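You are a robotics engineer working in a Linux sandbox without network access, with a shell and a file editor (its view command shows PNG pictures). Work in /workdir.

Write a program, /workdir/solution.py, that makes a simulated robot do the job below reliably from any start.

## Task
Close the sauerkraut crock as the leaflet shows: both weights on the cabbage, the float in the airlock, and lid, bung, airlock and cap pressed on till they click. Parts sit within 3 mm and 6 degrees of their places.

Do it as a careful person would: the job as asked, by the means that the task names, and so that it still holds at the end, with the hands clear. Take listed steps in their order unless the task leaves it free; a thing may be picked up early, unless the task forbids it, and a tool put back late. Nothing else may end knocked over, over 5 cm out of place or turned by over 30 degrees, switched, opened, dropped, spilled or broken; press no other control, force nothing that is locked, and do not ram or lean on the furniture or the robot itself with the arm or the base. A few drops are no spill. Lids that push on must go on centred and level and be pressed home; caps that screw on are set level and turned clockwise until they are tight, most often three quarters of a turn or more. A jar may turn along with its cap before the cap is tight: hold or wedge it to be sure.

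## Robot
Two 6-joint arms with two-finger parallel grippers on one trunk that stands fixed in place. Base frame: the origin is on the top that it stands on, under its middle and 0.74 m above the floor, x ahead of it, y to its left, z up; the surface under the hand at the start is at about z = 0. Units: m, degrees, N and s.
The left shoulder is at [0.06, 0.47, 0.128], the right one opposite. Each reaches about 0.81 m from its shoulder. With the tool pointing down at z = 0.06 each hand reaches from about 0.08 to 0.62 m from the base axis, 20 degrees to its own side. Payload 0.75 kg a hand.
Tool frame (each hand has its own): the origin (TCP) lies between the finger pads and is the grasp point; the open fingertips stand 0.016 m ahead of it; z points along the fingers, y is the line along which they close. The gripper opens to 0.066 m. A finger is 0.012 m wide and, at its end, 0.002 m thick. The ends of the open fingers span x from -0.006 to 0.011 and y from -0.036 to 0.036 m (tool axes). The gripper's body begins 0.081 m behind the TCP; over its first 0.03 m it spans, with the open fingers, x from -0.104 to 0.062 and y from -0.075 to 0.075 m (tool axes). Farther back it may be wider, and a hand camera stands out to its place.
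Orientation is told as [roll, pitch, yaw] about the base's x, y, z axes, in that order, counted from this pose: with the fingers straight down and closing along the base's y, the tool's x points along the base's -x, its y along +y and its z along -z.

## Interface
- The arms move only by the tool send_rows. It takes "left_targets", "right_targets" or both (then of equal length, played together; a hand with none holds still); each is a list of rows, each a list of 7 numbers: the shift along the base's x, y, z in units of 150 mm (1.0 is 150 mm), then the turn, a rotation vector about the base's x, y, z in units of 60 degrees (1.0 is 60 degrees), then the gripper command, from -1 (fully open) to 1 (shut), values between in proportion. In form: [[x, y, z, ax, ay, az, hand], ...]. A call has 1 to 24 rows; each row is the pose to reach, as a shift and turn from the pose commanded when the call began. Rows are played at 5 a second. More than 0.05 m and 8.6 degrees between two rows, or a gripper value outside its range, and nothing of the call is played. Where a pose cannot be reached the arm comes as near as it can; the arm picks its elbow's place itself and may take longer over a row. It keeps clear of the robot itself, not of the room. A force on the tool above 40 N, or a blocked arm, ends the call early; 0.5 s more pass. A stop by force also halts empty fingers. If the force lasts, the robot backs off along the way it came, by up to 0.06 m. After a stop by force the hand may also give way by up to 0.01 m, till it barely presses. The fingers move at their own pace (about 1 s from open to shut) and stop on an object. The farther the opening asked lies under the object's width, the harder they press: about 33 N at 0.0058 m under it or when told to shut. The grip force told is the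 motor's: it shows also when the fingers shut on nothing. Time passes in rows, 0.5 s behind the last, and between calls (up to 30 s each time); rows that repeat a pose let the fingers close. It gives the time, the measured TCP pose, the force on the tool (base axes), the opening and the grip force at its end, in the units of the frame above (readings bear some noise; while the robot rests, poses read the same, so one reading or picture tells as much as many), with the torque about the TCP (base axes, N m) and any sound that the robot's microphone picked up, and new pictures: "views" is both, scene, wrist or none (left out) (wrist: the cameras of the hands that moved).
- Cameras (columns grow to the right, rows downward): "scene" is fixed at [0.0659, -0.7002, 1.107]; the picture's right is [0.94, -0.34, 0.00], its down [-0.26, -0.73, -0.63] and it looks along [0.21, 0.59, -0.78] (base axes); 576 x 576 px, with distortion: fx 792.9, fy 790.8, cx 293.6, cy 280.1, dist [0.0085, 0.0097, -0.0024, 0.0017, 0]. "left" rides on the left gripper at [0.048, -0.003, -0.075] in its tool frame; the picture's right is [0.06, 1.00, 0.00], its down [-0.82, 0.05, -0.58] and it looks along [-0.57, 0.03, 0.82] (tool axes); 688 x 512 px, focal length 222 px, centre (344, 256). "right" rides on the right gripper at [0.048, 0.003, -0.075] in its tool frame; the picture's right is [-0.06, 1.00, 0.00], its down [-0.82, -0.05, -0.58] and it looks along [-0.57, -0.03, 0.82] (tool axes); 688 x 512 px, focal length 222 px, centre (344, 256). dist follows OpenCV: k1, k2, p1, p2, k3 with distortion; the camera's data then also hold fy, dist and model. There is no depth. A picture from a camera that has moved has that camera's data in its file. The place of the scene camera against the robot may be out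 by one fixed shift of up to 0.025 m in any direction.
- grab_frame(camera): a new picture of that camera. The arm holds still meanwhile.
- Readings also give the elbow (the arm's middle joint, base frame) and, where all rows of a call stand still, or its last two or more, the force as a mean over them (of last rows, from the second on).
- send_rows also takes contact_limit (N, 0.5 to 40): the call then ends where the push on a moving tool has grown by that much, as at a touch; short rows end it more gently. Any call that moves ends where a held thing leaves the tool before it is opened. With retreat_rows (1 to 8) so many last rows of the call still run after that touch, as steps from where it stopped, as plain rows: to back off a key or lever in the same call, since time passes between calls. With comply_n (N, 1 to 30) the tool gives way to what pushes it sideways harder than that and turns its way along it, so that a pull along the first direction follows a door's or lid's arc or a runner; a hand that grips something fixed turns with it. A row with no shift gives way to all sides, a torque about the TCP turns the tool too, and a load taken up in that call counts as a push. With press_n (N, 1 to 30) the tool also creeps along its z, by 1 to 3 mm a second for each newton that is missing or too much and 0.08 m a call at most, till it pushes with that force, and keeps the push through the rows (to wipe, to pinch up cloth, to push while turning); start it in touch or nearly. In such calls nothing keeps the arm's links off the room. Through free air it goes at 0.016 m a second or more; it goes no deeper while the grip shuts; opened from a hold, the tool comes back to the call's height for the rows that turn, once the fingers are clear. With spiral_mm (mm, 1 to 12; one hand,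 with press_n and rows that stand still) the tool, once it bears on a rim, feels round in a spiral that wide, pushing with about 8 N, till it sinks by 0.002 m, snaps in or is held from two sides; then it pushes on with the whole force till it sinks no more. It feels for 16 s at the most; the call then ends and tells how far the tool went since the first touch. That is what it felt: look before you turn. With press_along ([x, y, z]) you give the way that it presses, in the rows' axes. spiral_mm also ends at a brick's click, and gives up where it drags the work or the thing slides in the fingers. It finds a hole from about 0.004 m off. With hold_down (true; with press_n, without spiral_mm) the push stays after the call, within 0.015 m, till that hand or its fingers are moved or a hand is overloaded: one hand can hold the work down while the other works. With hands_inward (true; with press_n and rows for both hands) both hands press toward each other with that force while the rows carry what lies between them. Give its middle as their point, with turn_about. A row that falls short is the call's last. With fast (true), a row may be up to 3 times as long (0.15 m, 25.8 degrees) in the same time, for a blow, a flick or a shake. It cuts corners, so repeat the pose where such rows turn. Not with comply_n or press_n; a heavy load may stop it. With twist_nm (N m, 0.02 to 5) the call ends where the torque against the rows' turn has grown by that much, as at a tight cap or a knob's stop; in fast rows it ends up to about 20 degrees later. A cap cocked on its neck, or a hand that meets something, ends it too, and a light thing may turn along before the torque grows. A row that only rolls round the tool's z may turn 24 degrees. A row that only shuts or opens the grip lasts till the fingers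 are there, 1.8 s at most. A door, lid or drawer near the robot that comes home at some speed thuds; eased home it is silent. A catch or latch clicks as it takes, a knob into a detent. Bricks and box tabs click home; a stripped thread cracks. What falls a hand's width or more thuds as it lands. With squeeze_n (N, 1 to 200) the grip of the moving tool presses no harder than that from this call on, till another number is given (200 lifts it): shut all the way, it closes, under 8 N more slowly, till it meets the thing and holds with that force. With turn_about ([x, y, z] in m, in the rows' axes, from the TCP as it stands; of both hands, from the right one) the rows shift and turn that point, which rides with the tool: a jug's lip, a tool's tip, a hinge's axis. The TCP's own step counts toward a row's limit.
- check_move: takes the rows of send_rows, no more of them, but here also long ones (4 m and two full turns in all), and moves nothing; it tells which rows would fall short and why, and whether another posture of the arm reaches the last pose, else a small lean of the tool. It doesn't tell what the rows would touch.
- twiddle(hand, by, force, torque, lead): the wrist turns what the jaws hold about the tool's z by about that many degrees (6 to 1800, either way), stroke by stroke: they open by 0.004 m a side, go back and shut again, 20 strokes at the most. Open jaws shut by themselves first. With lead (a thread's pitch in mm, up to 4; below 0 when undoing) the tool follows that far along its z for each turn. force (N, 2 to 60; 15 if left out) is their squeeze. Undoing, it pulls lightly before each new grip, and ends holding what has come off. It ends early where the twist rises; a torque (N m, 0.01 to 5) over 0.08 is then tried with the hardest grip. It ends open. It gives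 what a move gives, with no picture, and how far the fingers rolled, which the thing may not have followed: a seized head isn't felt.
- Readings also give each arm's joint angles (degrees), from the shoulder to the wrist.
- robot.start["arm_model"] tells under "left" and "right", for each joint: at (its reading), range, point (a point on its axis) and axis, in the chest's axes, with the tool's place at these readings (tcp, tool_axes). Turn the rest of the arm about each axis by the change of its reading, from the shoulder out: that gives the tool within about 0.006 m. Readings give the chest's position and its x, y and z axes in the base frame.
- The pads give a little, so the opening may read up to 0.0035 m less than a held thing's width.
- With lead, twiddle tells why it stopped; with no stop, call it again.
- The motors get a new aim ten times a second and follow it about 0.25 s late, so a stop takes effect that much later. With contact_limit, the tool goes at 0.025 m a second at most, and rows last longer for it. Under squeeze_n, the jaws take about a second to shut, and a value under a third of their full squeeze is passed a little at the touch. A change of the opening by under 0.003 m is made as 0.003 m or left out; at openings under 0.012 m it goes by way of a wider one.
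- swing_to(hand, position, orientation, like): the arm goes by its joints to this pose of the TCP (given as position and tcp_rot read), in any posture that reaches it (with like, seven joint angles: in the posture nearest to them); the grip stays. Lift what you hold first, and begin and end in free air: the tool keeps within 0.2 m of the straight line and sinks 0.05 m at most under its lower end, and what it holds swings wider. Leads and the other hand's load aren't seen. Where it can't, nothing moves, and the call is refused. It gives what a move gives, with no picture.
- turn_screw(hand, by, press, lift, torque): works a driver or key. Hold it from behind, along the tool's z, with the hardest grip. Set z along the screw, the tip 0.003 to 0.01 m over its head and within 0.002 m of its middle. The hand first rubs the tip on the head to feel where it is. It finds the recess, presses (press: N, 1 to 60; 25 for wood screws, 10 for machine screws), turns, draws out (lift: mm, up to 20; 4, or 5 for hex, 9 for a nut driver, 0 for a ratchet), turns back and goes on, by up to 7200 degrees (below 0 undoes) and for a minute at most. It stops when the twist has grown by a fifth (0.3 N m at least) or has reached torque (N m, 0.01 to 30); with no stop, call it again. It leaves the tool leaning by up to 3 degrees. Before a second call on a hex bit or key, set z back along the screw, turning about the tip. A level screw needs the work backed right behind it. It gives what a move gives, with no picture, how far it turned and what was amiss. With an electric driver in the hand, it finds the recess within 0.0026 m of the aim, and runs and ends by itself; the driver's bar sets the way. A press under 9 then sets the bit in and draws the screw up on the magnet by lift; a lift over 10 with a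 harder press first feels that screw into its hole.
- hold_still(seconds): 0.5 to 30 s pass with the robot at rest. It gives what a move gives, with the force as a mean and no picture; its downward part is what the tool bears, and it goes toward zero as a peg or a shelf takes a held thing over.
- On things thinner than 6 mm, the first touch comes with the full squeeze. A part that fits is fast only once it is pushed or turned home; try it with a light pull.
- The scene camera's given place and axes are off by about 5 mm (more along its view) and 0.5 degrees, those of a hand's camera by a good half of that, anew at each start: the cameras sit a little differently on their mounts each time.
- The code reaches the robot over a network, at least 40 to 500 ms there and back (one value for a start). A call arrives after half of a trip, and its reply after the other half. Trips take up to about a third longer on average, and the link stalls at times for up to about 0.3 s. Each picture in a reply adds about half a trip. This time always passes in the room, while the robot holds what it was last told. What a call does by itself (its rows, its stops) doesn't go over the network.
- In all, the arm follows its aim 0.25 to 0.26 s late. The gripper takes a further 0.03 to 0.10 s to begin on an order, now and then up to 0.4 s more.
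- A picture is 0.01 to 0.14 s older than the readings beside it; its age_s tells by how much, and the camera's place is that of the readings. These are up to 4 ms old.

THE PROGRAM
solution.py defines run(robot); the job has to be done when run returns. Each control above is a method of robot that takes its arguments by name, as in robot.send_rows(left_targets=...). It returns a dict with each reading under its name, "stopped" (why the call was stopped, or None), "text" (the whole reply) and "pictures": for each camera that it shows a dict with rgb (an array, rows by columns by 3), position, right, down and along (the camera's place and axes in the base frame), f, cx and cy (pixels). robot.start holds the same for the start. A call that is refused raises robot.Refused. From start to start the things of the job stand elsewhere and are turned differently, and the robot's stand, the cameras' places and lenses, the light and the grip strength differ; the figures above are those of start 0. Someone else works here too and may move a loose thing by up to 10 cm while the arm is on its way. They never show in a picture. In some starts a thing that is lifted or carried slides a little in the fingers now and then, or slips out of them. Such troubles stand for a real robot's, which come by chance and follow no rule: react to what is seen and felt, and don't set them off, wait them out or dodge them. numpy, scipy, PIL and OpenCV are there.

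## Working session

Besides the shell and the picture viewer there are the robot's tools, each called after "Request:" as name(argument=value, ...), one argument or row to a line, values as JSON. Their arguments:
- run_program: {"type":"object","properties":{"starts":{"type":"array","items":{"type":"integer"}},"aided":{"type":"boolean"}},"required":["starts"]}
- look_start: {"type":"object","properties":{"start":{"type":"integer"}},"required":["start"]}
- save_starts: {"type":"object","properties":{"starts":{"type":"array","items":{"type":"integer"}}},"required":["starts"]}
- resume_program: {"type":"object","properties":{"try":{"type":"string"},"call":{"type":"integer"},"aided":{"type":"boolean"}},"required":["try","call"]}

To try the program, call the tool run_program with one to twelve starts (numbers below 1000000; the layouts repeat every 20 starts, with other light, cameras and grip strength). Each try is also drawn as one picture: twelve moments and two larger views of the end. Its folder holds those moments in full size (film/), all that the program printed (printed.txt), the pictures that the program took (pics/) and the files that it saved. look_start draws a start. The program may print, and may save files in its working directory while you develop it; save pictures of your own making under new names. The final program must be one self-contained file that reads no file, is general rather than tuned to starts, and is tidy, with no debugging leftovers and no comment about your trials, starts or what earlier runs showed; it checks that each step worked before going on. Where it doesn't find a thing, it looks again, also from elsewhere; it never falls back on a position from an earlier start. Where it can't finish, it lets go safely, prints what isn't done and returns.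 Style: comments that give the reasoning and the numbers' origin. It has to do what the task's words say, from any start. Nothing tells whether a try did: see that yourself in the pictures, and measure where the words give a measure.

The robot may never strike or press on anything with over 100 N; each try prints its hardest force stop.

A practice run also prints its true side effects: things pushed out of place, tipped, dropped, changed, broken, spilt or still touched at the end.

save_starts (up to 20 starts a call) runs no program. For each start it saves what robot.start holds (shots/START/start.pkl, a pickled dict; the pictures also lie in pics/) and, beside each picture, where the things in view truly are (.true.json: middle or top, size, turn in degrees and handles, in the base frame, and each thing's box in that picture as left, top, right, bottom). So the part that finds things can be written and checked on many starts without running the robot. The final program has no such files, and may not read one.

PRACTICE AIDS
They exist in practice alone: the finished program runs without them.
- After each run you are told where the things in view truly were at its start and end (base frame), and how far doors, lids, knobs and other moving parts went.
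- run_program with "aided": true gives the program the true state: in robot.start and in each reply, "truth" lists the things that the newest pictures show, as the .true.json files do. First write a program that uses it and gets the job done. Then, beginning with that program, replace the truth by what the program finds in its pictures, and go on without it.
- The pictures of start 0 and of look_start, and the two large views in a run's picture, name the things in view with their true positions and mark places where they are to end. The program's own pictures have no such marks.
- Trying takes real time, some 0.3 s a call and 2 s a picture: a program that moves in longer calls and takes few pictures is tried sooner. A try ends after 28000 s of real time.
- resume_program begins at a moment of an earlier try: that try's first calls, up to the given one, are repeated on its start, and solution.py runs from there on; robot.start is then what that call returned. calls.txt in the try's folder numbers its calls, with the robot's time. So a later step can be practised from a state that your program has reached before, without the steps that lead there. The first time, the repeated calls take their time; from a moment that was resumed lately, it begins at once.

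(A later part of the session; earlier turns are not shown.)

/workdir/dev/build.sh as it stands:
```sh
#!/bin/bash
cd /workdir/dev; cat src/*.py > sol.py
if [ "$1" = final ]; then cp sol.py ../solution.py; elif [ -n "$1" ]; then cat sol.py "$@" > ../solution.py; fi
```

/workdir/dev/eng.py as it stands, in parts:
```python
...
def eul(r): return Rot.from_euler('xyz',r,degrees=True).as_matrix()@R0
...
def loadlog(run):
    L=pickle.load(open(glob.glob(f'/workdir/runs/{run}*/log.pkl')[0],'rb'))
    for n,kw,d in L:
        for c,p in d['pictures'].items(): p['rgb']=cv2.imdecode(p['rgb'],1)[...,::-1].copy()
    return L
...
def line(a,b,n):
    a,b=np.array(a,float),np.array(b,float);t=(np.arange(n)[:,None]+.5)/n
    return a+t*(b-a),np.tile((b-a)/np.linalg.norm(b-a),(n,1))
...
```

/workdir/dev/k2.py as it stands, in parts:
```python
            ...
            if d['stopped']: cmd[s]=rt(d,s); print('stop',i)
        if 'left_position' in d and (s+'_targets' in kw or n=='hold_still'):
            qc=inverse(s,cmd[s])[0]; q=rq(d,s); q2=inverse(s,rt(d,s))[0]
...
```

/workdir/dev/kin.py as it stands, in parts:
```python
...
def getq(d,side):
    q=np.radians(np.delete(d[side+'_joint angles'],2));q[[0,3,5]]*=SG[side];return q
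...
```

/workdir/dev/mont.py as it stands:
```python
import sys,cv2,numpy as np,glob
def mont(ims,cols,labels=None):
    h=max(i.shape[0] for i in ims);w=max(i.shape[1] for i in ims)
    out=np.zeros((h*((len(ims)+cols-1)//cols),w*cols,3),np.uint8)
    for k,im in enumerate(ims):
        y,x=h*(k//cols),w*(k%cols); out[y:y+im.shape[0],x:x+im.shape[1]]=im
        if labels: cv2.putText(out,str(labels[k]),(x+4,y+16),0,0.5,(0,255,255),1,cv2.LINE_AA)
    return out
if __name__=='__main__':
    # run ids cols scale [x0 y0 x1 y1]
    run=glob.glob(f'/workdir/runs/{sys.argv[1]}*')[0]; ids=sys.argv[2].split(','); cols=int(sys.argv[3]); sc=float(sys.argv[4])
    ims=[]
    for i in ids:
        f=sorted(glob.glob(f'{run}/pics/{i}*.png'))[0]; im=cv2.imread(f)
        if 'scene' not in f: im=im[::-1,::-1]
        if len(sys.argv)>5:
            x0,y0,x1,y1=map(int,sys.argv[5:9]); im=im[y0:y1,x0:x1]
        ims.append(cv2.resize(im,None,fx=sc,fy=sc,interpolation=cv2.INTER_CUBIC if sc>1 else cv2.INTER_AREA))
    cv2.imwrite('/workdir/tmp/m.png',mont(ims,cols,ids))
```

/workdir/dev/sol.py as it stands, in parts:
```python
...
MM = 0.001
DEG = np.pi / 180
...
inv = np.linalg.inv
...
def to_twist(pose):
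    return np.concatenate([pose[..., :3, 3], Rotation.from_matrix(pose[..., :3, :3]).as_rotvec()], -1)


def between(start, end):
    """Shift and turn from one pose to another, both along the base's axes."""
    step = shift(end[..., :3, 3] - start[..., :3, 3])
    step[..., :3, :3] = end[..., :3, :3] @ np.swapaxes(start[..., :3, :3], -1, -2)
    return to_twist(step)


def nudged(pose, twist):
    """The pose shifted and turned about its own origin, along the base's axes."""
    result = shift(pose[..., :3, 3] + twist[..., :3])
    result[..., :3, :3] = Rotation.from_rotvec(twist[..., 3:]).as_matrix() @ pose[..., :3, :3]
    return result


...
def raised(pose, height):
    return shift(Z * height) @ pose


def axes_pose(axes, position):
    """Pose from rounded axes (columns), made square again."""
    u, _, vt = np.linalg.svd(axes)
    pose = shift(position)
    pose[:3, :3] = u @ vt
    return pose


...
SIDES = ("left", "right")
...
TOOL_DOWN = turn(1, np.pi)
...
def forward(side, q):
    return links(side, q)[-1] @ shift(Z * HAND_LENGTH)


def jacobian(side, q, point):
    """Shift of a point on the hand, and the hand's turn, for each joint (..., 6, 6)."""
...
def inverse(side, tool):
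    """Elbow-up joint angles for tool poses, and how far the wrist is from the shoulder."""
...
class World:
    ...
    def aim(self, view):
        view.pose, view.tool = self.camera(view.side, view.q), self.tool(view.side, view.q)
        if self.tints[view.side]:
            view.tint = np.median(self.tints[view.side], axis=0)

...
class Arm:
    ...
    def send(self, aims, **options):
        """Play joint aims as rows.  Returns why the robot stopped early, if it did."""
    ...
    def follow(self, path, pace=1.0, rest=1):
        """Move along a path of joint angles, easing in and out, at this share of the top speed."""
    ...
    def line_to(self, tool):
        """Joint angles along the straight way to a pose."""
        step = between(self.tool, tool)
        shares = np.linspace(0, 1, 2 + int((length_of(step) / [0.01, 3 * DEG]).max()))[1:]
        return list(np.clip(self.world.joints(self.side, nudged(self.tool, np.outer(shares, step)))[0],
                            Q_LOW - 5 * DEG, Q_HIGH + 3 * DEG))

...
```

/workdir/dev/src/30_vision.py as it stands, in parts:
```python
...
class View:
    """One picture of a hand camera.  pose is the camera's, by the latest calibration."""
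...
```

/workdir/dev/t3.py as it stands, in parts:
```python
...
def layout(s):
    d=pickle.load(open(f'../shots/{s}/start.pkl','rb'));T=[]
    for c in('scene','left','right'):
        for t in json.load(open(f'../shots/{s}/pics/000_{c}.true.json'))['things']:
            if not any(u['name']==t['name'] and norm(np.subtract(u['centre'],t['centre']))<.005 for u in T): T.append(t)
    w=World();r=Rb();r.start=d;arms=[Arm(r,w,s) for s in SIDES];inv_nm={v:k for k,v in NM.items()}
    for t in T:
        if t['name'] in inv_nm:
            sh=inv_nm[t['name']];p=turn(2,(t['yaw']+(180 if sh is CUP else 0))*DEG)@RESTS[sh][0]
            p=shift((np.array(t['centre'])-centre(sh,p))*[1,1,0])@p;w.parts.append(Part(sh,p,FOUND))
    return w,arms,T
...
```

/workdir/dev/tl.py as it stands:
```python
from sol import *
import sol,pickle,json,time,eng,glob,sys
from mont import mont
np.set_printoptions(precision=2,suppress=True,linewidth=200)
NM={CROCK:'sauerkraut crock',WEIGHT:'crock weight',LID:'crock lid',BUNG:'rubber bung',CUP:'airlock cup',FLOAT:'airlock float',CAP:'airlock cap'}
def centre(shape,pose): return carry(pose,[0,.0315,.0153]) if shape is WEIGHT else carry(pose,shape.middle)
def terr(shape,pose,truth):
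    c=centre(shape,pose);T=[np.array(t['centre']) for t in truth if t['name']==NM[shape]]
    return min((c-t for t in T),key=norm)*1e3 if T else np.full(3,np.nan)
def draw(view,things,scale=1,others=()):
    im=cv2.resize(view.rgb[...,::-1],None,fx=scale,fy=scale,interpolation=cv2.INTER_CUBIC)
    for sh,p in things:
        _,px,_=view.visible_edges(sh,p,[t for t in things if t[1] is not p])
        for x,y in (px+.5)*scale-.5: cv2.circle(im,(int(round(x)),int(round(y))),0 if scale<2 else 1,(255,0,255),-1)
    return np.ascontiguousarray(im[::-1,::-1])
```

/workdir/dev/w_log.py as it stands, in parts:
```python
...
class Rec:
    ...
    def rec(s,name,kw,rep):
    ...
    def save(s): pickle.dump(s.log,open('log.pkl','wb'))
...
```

Request:
run_program(
  starts=[4],
  aided=true,
)

```text
start 4: the program ran to its end; ended at 185 s after 95 calls; force stops 0; side effects: kraut weight is still touched; picture: runs/005_start4/film.png
truly, at the start (base frame, m): sauerkraut crock middle [0.33, 0.027, 0.068], turned 93.0 degrees; crock weight middle [0.255, 0.352, 0.016], turned -55.0 degrees; crock weight middle [0.343, 0.228, 0.016], turned -10.0 degrees; airlock float middle [0.476, 0.177, 0.018], turned 129.0 degrees; crock lid middle [0.236, -0.205, 0.018], turned -124.0 degrees; rubber bung middle [0.174, -0.002, 0.013], turned 107.0 degrees; airlock cup middle [0.434, -0.35, 0.019], turned -71.0 degrees; airlock cap middle [0.481, 0.024, 0.008], turned 81.0 degrees; leaflet middle [0.635, 0.276, 0.133], turned -91.0 degrees; mason jar middle [0.65, -0.34, 0.063], turned -99.0 degrees
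truly, at the end (base frame, m): sauerkraut crock middle [0.33, 0.027, 0.068], turned 93.0 degrees; crock weight middle [0.34, -0.002, 0.131], turned -160.0 degrees; crock weight middle [0.318, 0.058, 0.114], turned 19.0 degrees; airlock float middle [0.476, 0.177, 0.018], turned 129.0 degrees; crock lid middle [0.236, -0.205, 0.018], turned -124.0 degrees; rubber bung middle [0.174, -0.002, 0.013], turned 107.0 degrees; airlock cup middle [0.434, -0.35, 0.019], turned -71.0 degrees; airlock cap middle [0.481, 0.024, 0.008], turned 81.0 degrees; leaflet middle [0.635, 0.276, 0.133], turned -91.0 degrees; canning jar middle [0.65, -0.57, 0.083], turned -77.0 degrees; mason jar middle [0.662, -0.45, 0.063], turned -88.0 degrees; mason jar middle [0.65, -0.34, 0.063], turned -99.0 degrees
m [-0.4 -0.1 -0.5]deg F[4.9 0.6 3.4]
[81] t163 look l True gap 35.0 | weight err[ 2.2 -0.1 -0.8] tilt 1.0/0
[83] t165 look l True gap 13.6 | held weight err[ 2.9  0.1 -1. ] tilt 0.6/0 sup 0.68 slid [ 0.3 -1.8  1. ]mm [-1.4 -0.5  0. ]deg
   glide x1 miss [-1.7 -0.8 -2.7]mm [-0.4  0.7  0.1]deg F[-0.4 -0.6 -6.7]
[85] t167 look l True gap 13.6 | held weight err[ 2.4 -0.   0.8] tilt 3.0/1 sup 0.79 slid [ 0.6 -0.9  1.5]mm [-1.6 -0.5 -0.1]deg
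[88] t176 look l True gap 13.6 | crock err[-0.1 -2.2 -0.2] tilt 0.1/0 | held weight err[ 1.  -2.6 -0.2] tilt 1.3/1 sup 0.72 slid [-0.5  0.4 -6. ]mm [1.1 0.7 0.3]deg
   glide x4 miss [-1.9 -0.7 -1.3]mm [-0.2  0.5 -0.1]deg F[ 2.4 -5.   1. ]
[93] t182 look l True gap 13.6 | crock err[-0.1 -2.2 -0.2] tilt 0.1/0 | held weight err[ 0.  -3.  -0.1] tilt 1.6/1 sup 0.77 slid [ 0.5 -0.1 -0.1]mm [-0.4 -1.   0.1]deg
   glide x1 miss [ 2.9  2.4 10.9]mm [-1.  -0.5  0.3]deg F[ 1.8 -0.9  1.3]
Traceback (most recent call last):
  File "solution.py", line 1300, in run
    job.look(arm,sup)
    ~~~~~~~~^^^^^^^^^
  File "solution.py", line 1252, in look
    before=arm.in_hand;r=_look(self,arm,*wanted);R=self.robot;s=f'[{len(R.log)-1}] t{R.last["time_s"]:.0f} look {arm.side[0]} {r} gap {arm.gap*1e3:.1f}'
                         ~~~~~^^^^^^^^^^^^^^^^^^
  File "solution.py", line 1151, in look
    self.refit_load(arm, view)
    ~~~~~~~~~~~~~~~^^^^^^^^^^^
  File "solution.py", line 1259, in refit
    self._sup=0;r=_refit(self,arm,view);self._sup=r.support;return r
                  ~~~~~~^^^^^^^^^^^^^^^
  File "solution.py", line 1140, in refit_load
    raise Setback(f"the {shape.name} doesn't show in the fingers")
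<run_path>.Setback: the weight doesn't show in the fingers
Traceback (most recent call last):
  File "solution.py", line 1300, in run
    job.look(arm,sup)
    ~~~~~~~~^^^^^^^^^
  File "solution.py", line 1252, in look
    before=arm.in_hand;r=_look(self,arm,*wanted);R=self.robot;s=f'[{len(R.log)-1}] t{R.last["time_s"]:.0f} look {arm.side[0]} {r} gap {arm.gap*1e3:.1f}'
                         ~~~~~^^^^^^^^^^^^^^^^^^
  File "solution.py", line 1151, in look
    self.refit_load(arm, view)
    ~~~~~~~~~~~~~~~^^^^^^^^^^^
  File "solution.py", line 1259, in refit
    self._sup=0;r=_refit(self,arm,view);self._sup=r.support;return r
                  ~~~~~~^^^^^^^^^^^^^^^
  File "solution.py", line 1140, in refit_load
    raise Setback(f"the {shape.name} doesn't show in the fingers")
<run_path>.Setback: the weight doesn't show in the fingers
```

```bash
cd /workdir; head -60 runs/005_start4/printed.txt | cut -c1-260
```

```text
survey cpu 11.911750216 85.7
   crock [330.  25.  68.] 11 err[-0.4 -1.9 -0.4] tilt 0.0/0
   lid [ 234. -207.   18.] 11 err[-2.  -1.6  0.2] tilt 0.1/0
   weight [344. 221.   8.] 6 err[ 1.6 -2.4 -0.6] tilt 0.4/0
   weight [253. 348.   7.] 10 err[ 2.  -0.9 -0.7] tilt 0.6/0
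   cap [481.  21.   8.] 4 err[-0.4 -3.  -0.1] tilt 0.0/0
   bung [173.  -3.  13.] 8 err[-1.1 -1.1 -0.1] tilt 0.1/0
   float [477. 174.  18.] 8 err[ 1.  -2.6 -0.1] tilt 0.2/0
   airlock [ 431. -354.   18.] 9 err[-3.  -3.6 -0.6] tilt 90.2/90
   left dq [0.19, 0.28, -0.56, -1.78, -0.46, -3.58] sd [0.17, 0.09, 0.15, 0.04, 0.12, 0.4] mount [ 0.1  1.  -0.4]mm [ 0.2  0.1 -0.1]deg base [-0.4  1.6  0.6] 1.0
   right dq [-0.28, -0.1, 0.2, -0.29, 1.11, 2.15] sd [0.17, 0.08, 0.12, 0.03, 0.1, 0.4] mount [-0.3  1.2 -1.3]mm [-0.1  0.1  0. ]deg base [ 0.1 -1.4 -0.1] 1.0
== weight left 1.0051820315106386 0.0
[35] t102 look l True gap 36.1 | weight err[ 1.5 -2.3 -0.5] tilt 0.5/0
   glide x4 miss [ 0.8 -1.1  0.6]mm [-0.4 -0.3  0. ]deg F[-0.2 -0.7 -3. ]
[40] t107 look l True gap 36.1 | weight err[ 1.4 -2.2 -0.4] tilt 0.7/0
   glide x4 miss [-0.2 -1.2 -0.4]mm [-0.1 -0.1  0.1]deg F[ 5.6 -4.8  1.4]
[45] t113 look l True gap 36.1 | weight err[ 1.3 -2.1 -0.4] tilt 1.0/0
[47] t115 look l True gap 13.6 | held weight err[ 1.4 -2.4 -0.4] tilt 2.0/0 sup 0.84 slid [-0.4 -0.5 -0.5]mm [ 0.7 -0.8  0.4]deg
   glide x1 miss [-1.4  1.6 -6.3]mm [ 0.7  1.  -0. ]deg F[-0.7  0.5 -6.9]
[49] t117 look l True gap 13.6 | held weight err[ 0.6 -2.4 -0.6] tilt 2.5/1 sup 0.83 slid [ 0.1  0.1 -0.2]mm [ 0.3 -0.2 -0.1]deg
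[51] t122 look l True gap 13.6 | crock err[ 0.  -2.  -0.2] tilt 0.0/0 | held weight err[-0.4 -3.1 -0.2] tilt 1.1/1 sup 0.76 slid [ 0.  -0.   0.2]mm [-0.6  0.2  0. ]deg
   glide x4 miss [-1.9  2.   0.4]mm [ 0.2  0.2 -0.1]deg F[ 4.1 -5.5 -2.4]
[56] t128 look l True gap 13.6 | crock err[-0.  -2.  -0.2] tilt 0.0/0 | held weight err[ 0.1 -2.6  0. ] tilt 0.5/2 sup 0.79 slid [0.1 0.  0.6]mm [-0.7  0.   0.1]deg
setback the left hand met something on its way
[58] t131 look l True gap 14.7 | crock err[-0.  -2.  -0.2] tilt 0.1/0 | held weight err[-0.8 -2.3 -0.2] tilt 3.4/8 sup 0.65 slid [-1.1  2.8 -3. ]mm [4.6 3.7 0.5]deg
   glide x1 miss [-0.2  1.2  3.5]mm [-0.2 -0.2  0.1]deg F[ 5.2 -7.6  0.6]
[60] t135 look l True gap 13.6 | crock err[-0.1 -2.  -0.2] tilt 0.1/0 | held weight err[-0.1 -2.6 -0.7] tilt 4.2/6 sup 0.69 slid [-1.  -2.9  1.4]mm [-3.5  2.2 -1. ]deg
   probe 3 moved [ 0.3  0.6 -0.1]mm [-0.2 -0.1 -0. ]deg F[ 4.9 -7.   3.8] lag[-0.3  0.4  0.4  0.2 -0.5 -0.3] gap 13.6
   probe 6 moved [ 0.   0.4 -0.5]mm [-0.3 -0.7 -0.1]deg F[ 4.7 -7.8  3.5] lag[-0.1  0.7  0.3 -0.2 -0.4 -0.1] gap 13.6
[64] t139 look l True gap 13.6 | crock err[-0.1 -2.  -0.2] tilt 0.1/0 | held weight err[-0.9 -2.9  0.5] tilt 2.4/5 sup 0.81 slid [-0.2  0.8  0.1]mm [ 1.6 -0.3  0.3]deg
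   glide x1 miss [-1.2  1.   3.7]mm [-0.4  0.  -0.1]deg F[ 0.2  0.  -3.9]
[67] t143 look l True gap 21.4 | crock err[-0.2 -2.1 -0.1] tilt 0.1/0 | weight err[-0.8 -2.9 -1. ] tilt 0.7/0
   rel [-2.4  0.2 97.7]mm [-0.7 -0.3 18.5]deg
== weight left 3.5814195569964395 19.999999999999993
[71] t152 look l True gap 35.4 | weight err[ 2.  -0.  -0.9] tilt 0.7/0
   glide x4 miss [ 0.1 -1.3  0.5]mm [-0.3 -0.3  0.1]deg F[-0.6  0.8 -3.5]
[76] t157 look l True gap 35.4 | weight err[ 2.1 -0.1 -0.9] tilt 0.8/0
   glide x4 miss [0.4 0.4 0.1]mm [-0.4 -0.1 -0.5]deg F[4.9 0.6 3.4]
[81] t163 look l True gap 35.0 | weight err[ 2.2 -0.1 -0.8] tilt 1.0/0
[83] t165 look l True gap 13.6 | held weight err[ 2.9  0.1 -1. ] tilt 0.6/0 sup 0.68 slid [ 0.3 -1.8  1. ]mm [-1.4 -0.5  0. ]deg
   glide x1 miss [-1.7 -0.8 -2.7]mm [-0.4  0.7  0.1]deg F[-0.4 -0.6 -6.7]
[85] t167 look l True gap 13.6 | held weight err[ 2.4 -0.   0.8] tilt 3.0/1 sup 0.79 slid [ 0.6 -0.9  1.5]mm [-1.6 -0.5 -0.1]deg
[88] t176 look l True gap 13.6 | crock err[-0.1 -2.2 -0.2] tilt 0.1/0 | held weight err[ 1.  -2.6 -0.2] tilt 1.3/1 sup 0.72 slid [-0.5  0.4 -6. ]mm [1.1 0.7 0.3]deg
   glide x4 miss [-1.9 -0.7 -1.3]mm [-0.2  0.5 -0.1]deg F[ 2.4 -5.   1. ]
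[93] t182 look l True gap 13.6 | crock err[-0.1 -2.2 -0.2] tilt 0.1/0 | held weight err[ 0.  -3.  -0.1] tilt 1.6/1 sup 0.77 slid [ 0.5 -0.1 -0.1]mm [-0.4 -1.   0.1]deg
   glide x1 miss [ 2.9  2.4 10.9]mm [-1.  -0.5  0.3]deg F[ 1.8 -0.9  1.3]
Traceback (most recent call last):
  File "solution.py", line 1300, in run
    job.look(arm,sup)
    ~~~~~~~~^^^^^^^^^
  File "solution.py", line 1252, in look
    before=arm.in_hand;r=_look(self,arm,*wanted);R=self.robot;s=f'[{len(R.log)-1}] t{R.last["time_s"]:.0f} look {arm.side[0]} {r} gap {arm.gap*1e3:.1f}'
                         ~~~~~^^^^^^^^^^^^^^^^^^
  File "solution.py", line 1151, in look
    self.refit_load(arm, view)
    ~~~~~~~~~~~~~~~^^^^^^^^^^^
  File "solution.py", line 1259, in refit
    self._sup=0;r=_refit(self,arm,view);self._sup=r.support;return r
                  ~~~~~~^^^^^^^^^^^^^^^
  File "solution.py", line 1140, in refit_load
```

View /workdir/runs/005_start4/film.png

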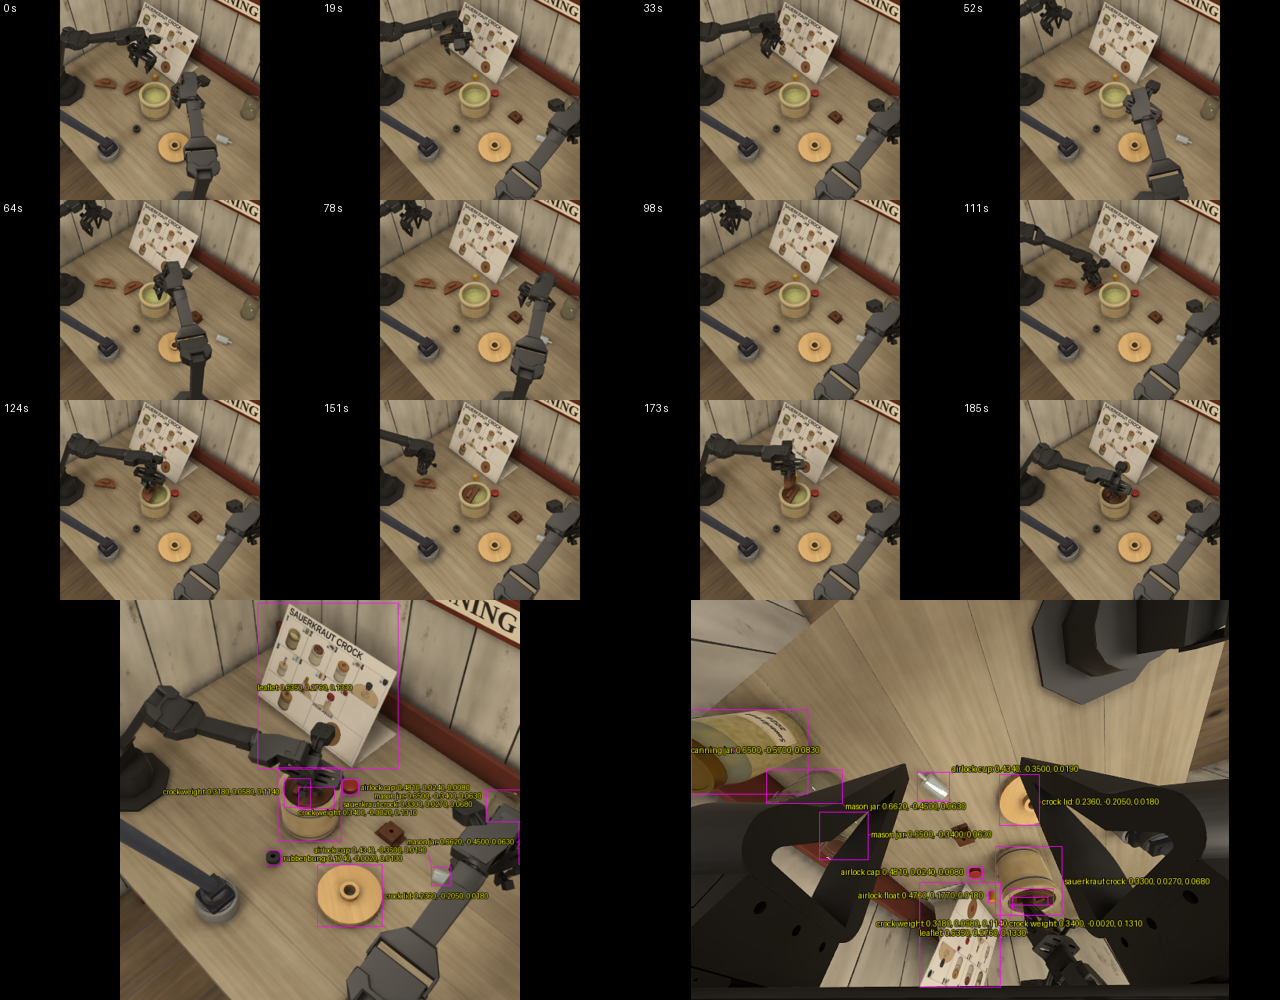

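```bash
cd /workdir/dev; cat > k6.py <<'E'
from tl import *
L=eng.loadlog(sys.argv[1]);s=sys.argv[2];a,b=int(sys.argv[3]),int(sys.argv[4])
def rt(d,side): return axes_pose(eng.eul(d[side+'_tcp_rot']),d[side+'_position'])
cmd=rt(L[0][2],s);cmd[:3,:3]=TOOL_DOWN[:3,:3];cmd[2,3]+=.005;pq=inverse(s,rt(L[0][2],s))[0];pc=pq
for i,(n,kw,d) in enumerate(L[1:],1):
    if n=='send_rows' and s+'_targets' in kw:
        r=np.array(kw[s+'_targets'][-1]); cmd=nudged(cmd,np.r_[r[:3]*.15,r[3:6]*np.pi/3])
        if d['stopped']: cmd=rt(d,s)
        qc=inverse(s,cmd)[0];q=inverse(s,rt(d,s))[0];J=jacobian(s,q,forward(s,q)[:3,3])
        if a<=i<=b: print(i,d['time_s'],len(kw[s+'_targets']),'dc',(qc-pc)/DEG,'dq',(q-pq)/DEG,'lag',(qc-q)/DEG,'tau',(J.T@np.r_[d[s+'_force'],d[s+'_torque']])[:3])
        pq,pc=q,qc
    elif n=='grab_frame' and kw['camera']==s:
        q=View(s,d['pictures'][s],0).q
        if a<=i<=b: print(i,'pic',' '*45,'dq',(q-pq)/DEG)
        pq=q
E
python3 k6.py 005 left 34 57 | sed 's/  */ /g'
```

```text
34 102.3 17 dc [-37.9 29.12 9.08 2.74 -35.66 -92.98] dq [-38.03 28.25 9.63 2.65 -36.09 -93.25] lag [-0.15 0.31 -0.07 0.05 -0.54 -0.35] tau [ 0.1 -0.9 -0.96]
35 pic dq [-0.12 0.11 -0.12 0.05 0.06 -0.13]
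36 104.2 4 dc [ 0.62 2.18 2.17 -0.93 -5.03 0.18] dq [ 0.24 2.31 1.93 -0.79 -4.78 0.06] lag [ 0.35 0.07 0.29 -0.14 -0.85 -0.11] tau [-0.25 -0.91 -0.79]
37 105.3 2 dc [ 0.49 -0.83 0.1 -0.22 -0.32 0.29] dq [ 0.69 0.04 0.17 -0.55 -0.36 0.45] lag [ 0.15 -0.8 0.22 0.19 -0.81 -0.28] tau [-0.04 0.37 -1.05]
38 106.4 2 dc [-0.6 -0.52 -1.01 0.71 0.55 -0.7 ] dq [-0.21 -0.36 -0.05 0.96 0.29 -0.68] lag [-0.24 -0.96 -0.75 -0.06 -0.56 -0.29] tau [0.43 1.59 1.06]
39 107.4 2 dc [ 0.22 -0.18 -0.03 -0.71 -0.57 0.7 ] dq [ 0.03 -0.28 -0.02 -0.75 -0.62 0.59] lag [-0.05 -0.86 -0.75 -0.02 -0.51 -0.18] tau [-0.19 1.18 0.73]
40 pic dq [-0.1 0.05 -0.07 -0.03 0.01 -0.07]
41 109.5 5 dc [-0.33 3.16 3.08 1.01 -4.5 -1.17] dq [ 0.12 1.73 2.62 0.52 -4.51 -0.35] lag [-0.4 0.52 -0.22 0.49 -0.51 -0.94] tau [ 0.01 -0.7 -0.73]
42 110.6 2 dc [-0.16 0.72 -1. -0.7 0.56 -0.1 ] dq [-0.11 0.65 -0.29 0.02 0.69 -0.6 ] lag [-0.44 0.59 -0.93 -0.23 -0.64 -0.43] tau [ 0.14 -0.53 1.83]
43 111.7 2 dc [-0.04 0.08 -0.27 -0.13 -0.57 0.71] dq [-0.02 0.19 -0.34 -0.62 -0.59 0.81] lag [-0.46 0.48 -0.85 0.26 -0.62 -0.53] tau [0.1 0.12 1.44]
44 112.8 2 dc [-0.02 -0.84 1. 0.71 0.57 -0.7 ] dq [-0.16 -0.04 0.05 0.48 0.1 -0.53] lag [-0.31 -0.33 0.09 0.49 -0.15 -0.7 ] tau [-0. -1.37 -3.21]
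45 pic dq [-0.1 0.06 -0.04 0.07 -0.04 -0.08]
46 114.8 3 dc [0. 0. 0. 0. 0. 0.] dq [-0.21 -0.14 0.23 0.56 0.22 -0.39] lag [-0.01 -0.25 -0.1 -0.14 -0.32 -0.24] tau [-0.09 -1.01 -2.44]
47 pic dq [-0.09 0.09 -0.16 0.01 0.1 -0.07]
48 117.3 7 dc [-0. -4.65 -5.07 -0.21 9.03 0.25] dq [ 0.13 -3.85 -3.94 -0.35 8.97 0.52] lag [-0.05 -1.13 -1.07 -0. -0.36 -0.45] tau [-0.01 2.53 1.98]
49 pic dq [-0.13 0.07 -0.11 0.07 0.06 -0.09]
50 121.9 18 dc [-16.05 18.62 -49.04 -1.15 29.75 -45.2 ] dq [-15.81 18.18 -50.19 -1.09 30.11 -45.07] lag [-0.17 -0.77 0.2 -0.14 -0.77 -0.48] tau [-0.39 0.01 -0.78]
51 pic dq [-0.04 0.13 -0.17 0.01 0.09 -0. ]
52 124.2 5 dc [ 0.44 -0.66 4.46 -1.03 -3.32 -0.82] dq [ 0.12 -0.3 4.74 -0.94 -3.68 -0.77] lag [ 0.19 -1.25 0.09 -0.23 -0.51 -0.53] tau [ 0.02 -1.13 -2.95]
53 125.5 3 dc [ 0.35 -0.39 -1.05 -0.12 0.57 0.7 ] dq [ 0.22 -0.03 -0.14 -0.32 0.47 0.22] lag [ 0.32 -1.62 -0.82 -0.03 -0.4 -0.05] tau [-0.07 2.35 1.92]
54 126.8 3 dc [ 0.13 -0.38 -0.07 0.69 -0.56 0.36] dq [ 0.3 -0.07 -0.18 0.41 -0.5 0.3 ] lag [ 0.15 -1.92 -0.72 0.24 -0.47 0.01] tau [-0.41 2.45 0.89]
55 128.0 3 dc [-0.6 -0.35 0.99 -0.7 0.59 0.02] dq [-0.19 -0.77 0.78 -0.3 0.39 0.11] lag [-0.26 -1.5 -0.5 -0.16 -0.27 -0.07] tau [ 0.25 1.41 -0.67]
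56 pic dq [-0.09 0.1 -0.15 -0. 0.09 -0.08]
57 131.1 9 dc [ 0.46 1.41 5.61 0.86 -6.04 0.12] dq [-0.05 -1.84 4.22 0.4 -4.95 0.19] lag [ 0.35 1.65 1.03 0.31 -1.46 -0.05] tau [-0.26 -9.84 -5.7 ]
```

```bash
cd /workdir/dev; python3 - <<'E'
from tl import *
for side in SIDES:
    A=[]
    for s in range(20):
        d=pickle.load(open(f'../shots/{s}/start.pkl','rb'));v=View(side,d['pictures'][side],.066)
        A.append(to_twist(inv(axes_pose(eng.eul(d[side+'_tcp_rot']),d[side+'_position']))@v.read_tool)/np.repeat([MM,DEG],3))
    print(side,np.mean(A,0),np.std(A,0))
    for run in('004','005'):
        A=[]
        for n,kw,d in eng.loadlog(run):
            if 'left_position' in d: last=d
            if n=='grab_frame' and kw['camera']==side: A.append(to_twist(inv(axes_pose(eng.eul(last[side+'_tcp_rot']),last[side+'_position']))@View(side,d['pictures'][side],0).read_tool)/np.repeat([MM,DEG],3))
        print(run,np.median(A,0),np.std(A,0))
p=d['pictures'] or L
E
cat > w_e4.py <<'E'

def run(robot):
    R=Rec(robot);W=World()
    try:
        R.start=R.hold_still(seconds=0.5);out={}
        for side in SIDES:
            arm=Arm(R,W,side);arm.grip=1.0 if side=='left' else -1.0
            if side=='left': arm.follow(arm.line_to(raised(arm.tool,.04)))
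            base=arm.aim.copy();rec=[]
            def go(aims,tag):
                arm.send(aims);rec.append((tag,R.last['time_s'],np.array(aims[-1])-base,arm.q-base,arm.force))
            stairs=np.r_[np.arange(1,13),np.arange(11,-13,-1),np.arange(-11,1)]*.15*DEG
            for tag,m in (('j1',[0,1,0,0,0,0]),('j2',[0,0,1,0,0,0]),('rest',[.5,0,0,.5,.5,.5])):
                for s in stairs: go([base+s*np.array(m)],tag)
            for k in range(4): go([base]*10,'hold')
            # decaying dither from either side
            for off in (3,-3,3,-3):
                for amp,rep in ((1.5,1),(3,1),(1.2,2)):
                    go([base+off*DEG*np.array([.3,.5,-.5,.3,.3,.3])]*3,'away');go([base]*3,'back')
                    n=20//rep
                    go([base+(-1)**k*amp*(1-k/n)*DEG*np.array([.3,1,-1,0,.3,0]) for k in range(n) for _ in range(rep)]+[base],f'dither{amp}_{rep}')
            out[side]=rec
        pickle.dump(out,open('sys.pkl','wb'))
    except Exception: print(traceback.format_exc())
    finally: R.save()
E
./build.sh w_log.py w_e4.py
```

```text
left [-0.02  0.03  0.14  0.   -0.    0.  ] [0.5  0.44 0.16 0.05 0.06 0.06]
004 [-0.27 -0.33  0.22 -0.01 -0.01  0.02] [0.42 0.47 0.29 0.1  0.11 0.11]
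005 [ 0.21 -0.47  0.02 -0.01 -0.01  0.03] [0.38 0.49 0.14 0.04 0.03 0.02]
right [-0.04 -0.03 -0.17 -0.01 -0.01 -0.02] [0.34 0.29 0.17 0.06 0.05 0.06]
004 [-0.23 -0.08 -0.16  0.   -0.04 -0.03] [0.38 0.36 0.31 0.09 0.1  0.13]
005 [-0.19  0.02 -0.1  -0.   -0.01 -0.04] [0.29 0.34 0.12 0.02 0.04 0.03]
```

Request:
resume_program(
  try="005_start4",
  call=50,
  aided=true,
)

```text
start 4: the program ran to its end; ended at 576 s after 370 calls; force stops 0; side effects: kraut weight is still touched; picture: runs/006_start4/film.png
truly, at the start (base frame, m): sauerkraut crock middle [0.33, 0.027, 0.068], turned 93.0 degrees; crock weight middle [0.255, 0.352, 0.016], turned -55.0 degrees; crock weight middle [0.343, 0.228, 0.016], turned -10.0 degrees; airlock float middle [0.476, 0.177, 0.018], turned 129.0 degrees; crock lid middle [0.236, -0.205, 0.018], turned -124.0 degrees; rubber bung middle [0.174, -0.002, 0.013], turned 107.0 degrees; airlock cup middle [0.434, -0.35, 0.019], turned -71.0 degrees; airlock cap middle [0.481, 0.024, 0.008], turned 81.0 degrees; leaflet middle [0.635, 0.276, 0.133], turned -91.0 degrees; mason jar middle [0.65, -0.34, 0.063], turned -99.0 degrees
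truly, at the end (base frame, m): sauerkraut crock middle [0.33, 0.027, 0.068], turned 93.0 degrees; crock weight middle [0.255, 0.352, 0.016], turned -55.0 degrees; crock weight middle [0.319, 0.053, 0.201], turned 19.0 degrees; airlock float middle [0.476, 0.177, 0.018], turned 129.0 degrees; crock lid middle [0.236, -0.205, 0.018], turned -124.0 degrees; rubber bung middle [0.174, -0.002, 0.013], turned 107.0 degrees; airlock cup middle [0.434, -0.35, 0.019], turned -71.0 degrees; airlock cap middle [0.481, 0.024, 0.008], turned 81.0 degrees; leaflet middle [0.635, 0.276, 0.133], turned -91.0 degrees; canning jar middle [0.65, -0.57, 0.083], turned -77.0 degrees; mason jar middle [0.662, -0.45, 0.063], turned -88.0 degrees; mason jar middle [0.65, -0.34, 0.063], turned -99.0 degrees
```

```bash
cd /workdir/dev; python3 - <<'E'
from tl import *
import kin
for side in SIDES:
    for run in('004','005'):
        A=[];B=[]
        for n,kw,d in eng.loadlog(run):
            if 'left_position' in d: last=d
            if n=='grab_frame' and kw['camera']==side:
                t=axes_pose(eng.eul(last[side+'_tcp_rot']),last[side+'_position'])
                A.append(between(t,View(side,d['pictures'][side],0).read_tool)/np.repeat([MM,DEG],3));B.append(between(t,forward(side,kin.getq(last,side)))/np.repeat([MM,DEG],3))
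        print(side,run,np.median(A,0),np.std(A,0),'joints',np.median(B,0)[:3],np.std(B,0)[:3])
import matplotlib;matplotlib.use('Agg');import matplotlib.pyplot as plt
o=pickle.load(open('../runs/006_start4/sys.pkl','rb'))
f,ax=plt.subplots(2,6,figsize=(15,6))
for i,side in enumerate(SIDES):
    for j in range(6):
        tag={1:'j1',2:'j2'}.get(j,'rest');R=[r for r in o[side] if r[0]==tag]
        ax[i,j].plot([r[2][j]/DEG for r in R],[r[3][j]/DEG for r in R],'.-');ax[i,j].grid();ax[i,j].set_title(f'{side} {j}')
    for r in o[side]:
        if r[0][0] in'hbd': print(side,r[0],(r[3]-r[2])/DEG)
plt.tight_layout();plt.savefig('../tmp/m.png',dpi=75)
E
```

```text
left 004 [-0.1  -0.62 -0.02  0.01 -0.04 -0.  ] [0.28 0.33 0.27 0.09 0.13 0.1 ] joints [-0.06  0.07 -0.1 ] [0.27 0.21 0.32]
left 005 [-0.13 -0.64 -0.06  0.03 -0.01 -0.02] [0.17 0.12 0.14 0.03 0.03 0.02] joints [ 0.02  0.1  -0.18] [0.33 0.26 0.23]
right 004 [ 0.17  0.2   0.19  0.   -0.03  0.04] [0.34 0.36 0.31 0.1  0.09 0.13] joints [-0.04 -0.08 -0.07] [0.22 0.22 0.33]
right 005 [ 0.27  0.35  0.13  0.01 -0.02  0.03] [0.14 0.1  0.13 0.03 0.02 0.03] joints [-0.17  0.2   0.09] [0.13 0.3  0.23]Traceback (most recent call last):
  File "<stdin>", line 12, in <module>
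ModuleNotFoundError: No module named 'matplotlib'
```

```bash
cd /workdir/dev; cat > plot.py <<'E'
import numpy as np,cv2
from mont import mont
def plot(series,title='',size=(260,260),grid=(.5,.5)):
    im=np.full((size[1],size[0],3),255,np.uint8);A=np.vstack([np.c_[s[0],s[1]] for s in series]);lo,hi=A.min(0),A.max(0);pad=(hi-lo)*.06+1e-9;lo=lo-pad;hi=hi+pad
    f=lambda P:np.int32(np.c_[(P[:,0]-lo[0])/(hi[0]-lo[0])*size[0],(hi[1]-P[:,1])/(hi[1]-lo[1])*size[1]])
    for k in(0,1):
        for v in np.arange(np.ceil(lo[k]/grid[k]),np.floor(hi[k]/grid[k])+1)*grid[k]:
            P=np.array([lo,hi]);P[:,k]=v;p=f(P);cv2.line(im,tuple(p[0]),tuple(p[1]),(120,)*3 if abs(v)<1e-9 else (220,)*3)
    for s,c in zip(series,[(200,0,0),(0,0,200),(0,140,0),(0,140,200),(150,0,150),(0,0,0)]*3):
        p=f(np.c_[s[0],s[1]]);cv2.polylines(im,[p],False,c,1,cv2.LINE_AA)
        for q in p: cv2.circle(im,tuple(q),2,c,-1)
    cv2.putText(im,title,(4,14),0,.45,(0,0,0),1,cv2.LINE_AA);cv2.rectangle(im,(0,0),(size[0]-1,size[1]-1),(0,0,0));return im
def show(ims,cols): cv2.imwrite('/workdir/tmp/m.png',mont(ims,cols))
E
python3 - <<'E'
from tl import *
from plot import *
o=pickle.load(open('../runs/006_start4/sys.pkl','rb'));ims=[]
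for i,side in enumerate(SIDES):
    for j in range(6):
        tag={1:'j1',2:'j2'}.get(j,'rest');R=[r for r in o[side] if r[0]==tag]
        ims.append(plot([([r[2][j]/DEG for r in R],[r[3][j]/DEG for r in R])],f'{side} {j}',(220,220)))
    s=''
    for r in o[side]:
        if r[0][0] in'hbd': s+=f'{r[0]}{(r[3]-r[2])/DEG}'+('\n' if r[0][0]!='b' else ' ')
    print(side,s)
show(ims,6)
E
```

```text
left hold[-0.4   0.4   0.11 -0.33 -0.29 -0.36]
hold[-0.39  0.38  0.16 -0.33 -0.33 -0.35]
hold[-0.38  0.44  0.07 -0.3  -0.21 -0.33]
hold[-0.33  0.41  0.12 -0.3  -0.23 -0.38]
back[ 0.08  1.17 -0.11 -0.08 -0.1   0.06] dither1.5_1[-0.1   0.81  0.31 -0.03  0.04 -0.1 ]
back[ 0.17  1.08  0.27 -0.14 -0.27  0.33] dither3_1[-0.11  0.42  0.1  -0.3  -0.21 -0.16]
back[-0.03  1.25 -0.29 -0.08 -0.    0.16] dither1.2_2[-0.27  0.87  0.   -0.05 -0.12 -0.17]
back[-0.41 -0.1   1.34 -0.31 -0.93 -0.39] dither1.5_1[-0.2   0.62  0.06 -0.24 -0.19 -0.14]
back[-0.33  0.13  0.79 -0.54 -0.34 -0.35] dither3_1[-0.17  0.65  0.1  -0.28 -0.03 -0.32]
back[-0.43 -0.18  0.93 -0.21 -0.46 -0.57] dither1.2_2[-0.19  0.63  0.17 -0.22  0.11 -0.32]
back[ 0.09  1.42 -0.3  -0.05 -0.06  0.08] dither1.5_1[-0.11  0.96  0.1   0.01 -0.13 -0.01]
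back[ 0.15  1.39 -0.13 -0.12 -0.08  0.22] dither3_1[-0.31  0.48  0.44 -0.18 -0.23 -0.34]
back[ 0.03  1.19  0.25 -0.31 -0.51  0.04] dither1.2_2[-0.24  0.55  0.25 -0.21 -0.21 -0.07]
back[-0.32  0.31  0.19 -0.53  0.08 -0.22] dither1.5_1[-0.25  0.79  0.11 -0.25 -0.09 -0.2 ]
back[-0.27 -0.11  0.69 -0.4  -0.24 -0.24] dither3_1[-0.15  0.43  0.24 -0.27 -0.27 -0.19]
back[-0.39  0.37  0.12 -0.34  0.05 -0.55] dither1.2_2[-0.17  0.29  0.55 -0.34 -0.31 -0.34]

right hold[-0.12  0.14 -0.24 -0.36  0.04 -0.1 ]
hold[-0.1   0.15 -0.24 -0.36  0.04 -0.07]
hold[-0.07  0.15 -0.24 -0.36  0.04 -0.05]
hold[-0.05  0.15 -0.24 -0.36  0.04 -0.03]
back[ 0.02  0.75 -0.64  0.22  0.12  0.27] dither1.5_1[ 0.03  0.3  -0.36  0.13  0.34  0.35]
back[-0.01  0.78 -0.76  0.27  0.09  0.15] dither3_1[-0.2   0.23 -0.18 -0.06  0.3  -0.01]
back[ 0.23  0.55 -0.41  0.1  -0.18  0.55] dither1.2_2[-0.04  0.41 -0.4  -0.01  0.21  0.26]
back[-0.25  0.05  0.09 -0.1   0.12  0.03] dither1.5_1[ 0.05  0.3  -0.07  0.04  0.08  0.26]
back[-0.3  -0.04  0.25 -0.2   0.09 -0.24] dither3_1[-0.07  0.11  0.04  0.09  0.03  0.15]
back[-0.24 -0.09  0.41 -0.05 -0.19 -0.05] dither1.2_2[-0.06  0.37 -0.48  0.04  0.2   0.25]
back[ 0.12  0.7  -0.75  0.13  0.33  0.45] dither1.5_1[-0.14  0.22 -0.13  0.09 -0.12  0.18]
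back[ 0.18  0.66 -0.72  0.23  0.29  0.63] dither3_1[ 0.04  0.25 -0.32  0.05  0.16  0.45]
back[-0.18  0.69 -0.64  0.21  0.41  0.27] dither1.2_2[-0.13  0.2  -0.29  0.    0.09  0.27]
back[-0.44 -0.02  0.04 -0.09  0.02  0.04] dither1.5_1[-0.    0.41 -0.28  0.04  0.19  0.21]
back[-0.39 -0.14  0.17 -0.1   0.24 -0.21] dither3_1[ 0.09  0.44 -0.45  0.    0.01  0.39]
back[-0.27 -0.3   0.44 -0.28 -0.02 -0.03] dither1.2_2[-0.15  0.18 -0.18  0.   -0.    0.05]
```

View /workdir/tmp/m.png

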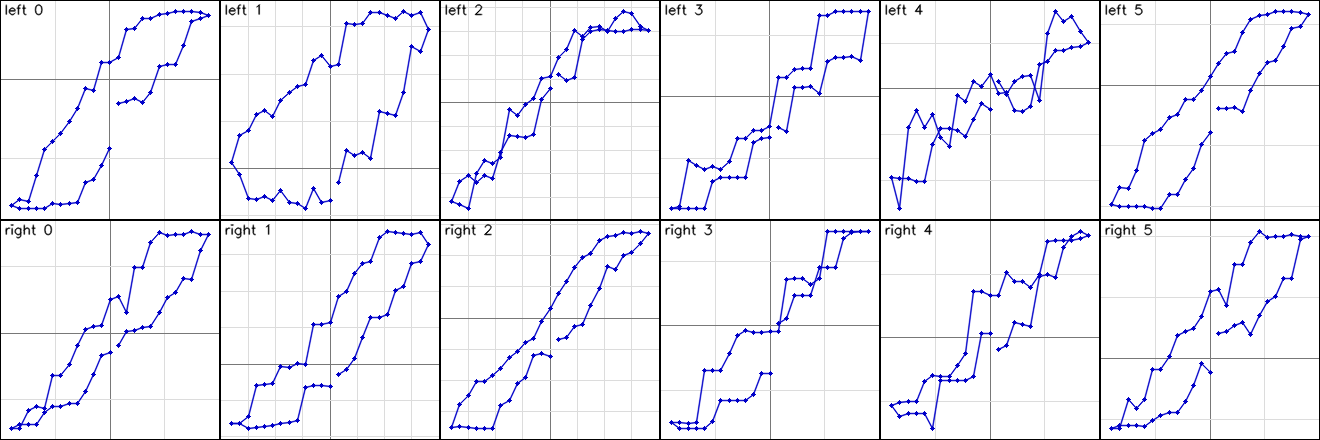

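```bash
cd /workdir/dev; python3 - <<'E'
from tl import *
from plot import *
o=pickle.load(open('../runs/006_start4/sys.pkl','rb'));ims=[]
L=eng.loadlog('006')
for i,side in enumerate(SIDES):
    R=[r for r in o[side] if r[0] in('j1','j2','rest')];n=np.arange(len(R))
    ims.append(plot([(n,[(r[3][j]-r[2][j])/DEG for r in R]) for j in(0,1,2,4)]+[(n,[r[2][1:3].sum()/DEG*.5 for r in R])],f'{side} q-cmd 0 blue 1 red 2 green 4 orange',(1200,300),(12,.5)))
show(ims,1)
print(L[20][2]['text'])
E
```

```text
time_s: 140.4
left_position: [0.3296, 0.0498, 0.213]
left_tcp_rot: [2.8, -1.5, 15.1]
left_force: [0.5, -1.9, -1.7]
left_torque: [0.01, 0.05, -0.05]
left_finger_gap: 0.0136
left_grasp_force: 32.8
left_joint angles: [58.2, 33.3, 0.0, 44.0, -2.3, 105.0, 72.8]
left_elbow: [0.1729, 0.2879, 0.346]
right_position: [0.3142, -0.4522, 0.2922]
right_tcp_rot: [0.1, 0.8, 70.1]
right_force: [0.1, -0.7, -0.5]
right_torque: [0.01, 0.01, 0.02]
right_finger_gap: 0.066
right_grasp_force: 0.0
right_joint angles: [4.5, -18.3, 0.0, 96.7, -0.7, 102.0, -65.8]
right_elbow: [0.0229, -0.4731, 0.4321]
left joints allow a turn about the tool's z of: [240.0, -100.0]
chest position: [-0.0, -0.0, 0.1279]
chest axes: [[1.0, 0.0, 0.0], [0.0, 1.0, 0.0], [0.0, 0.0, 1.0]]
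```

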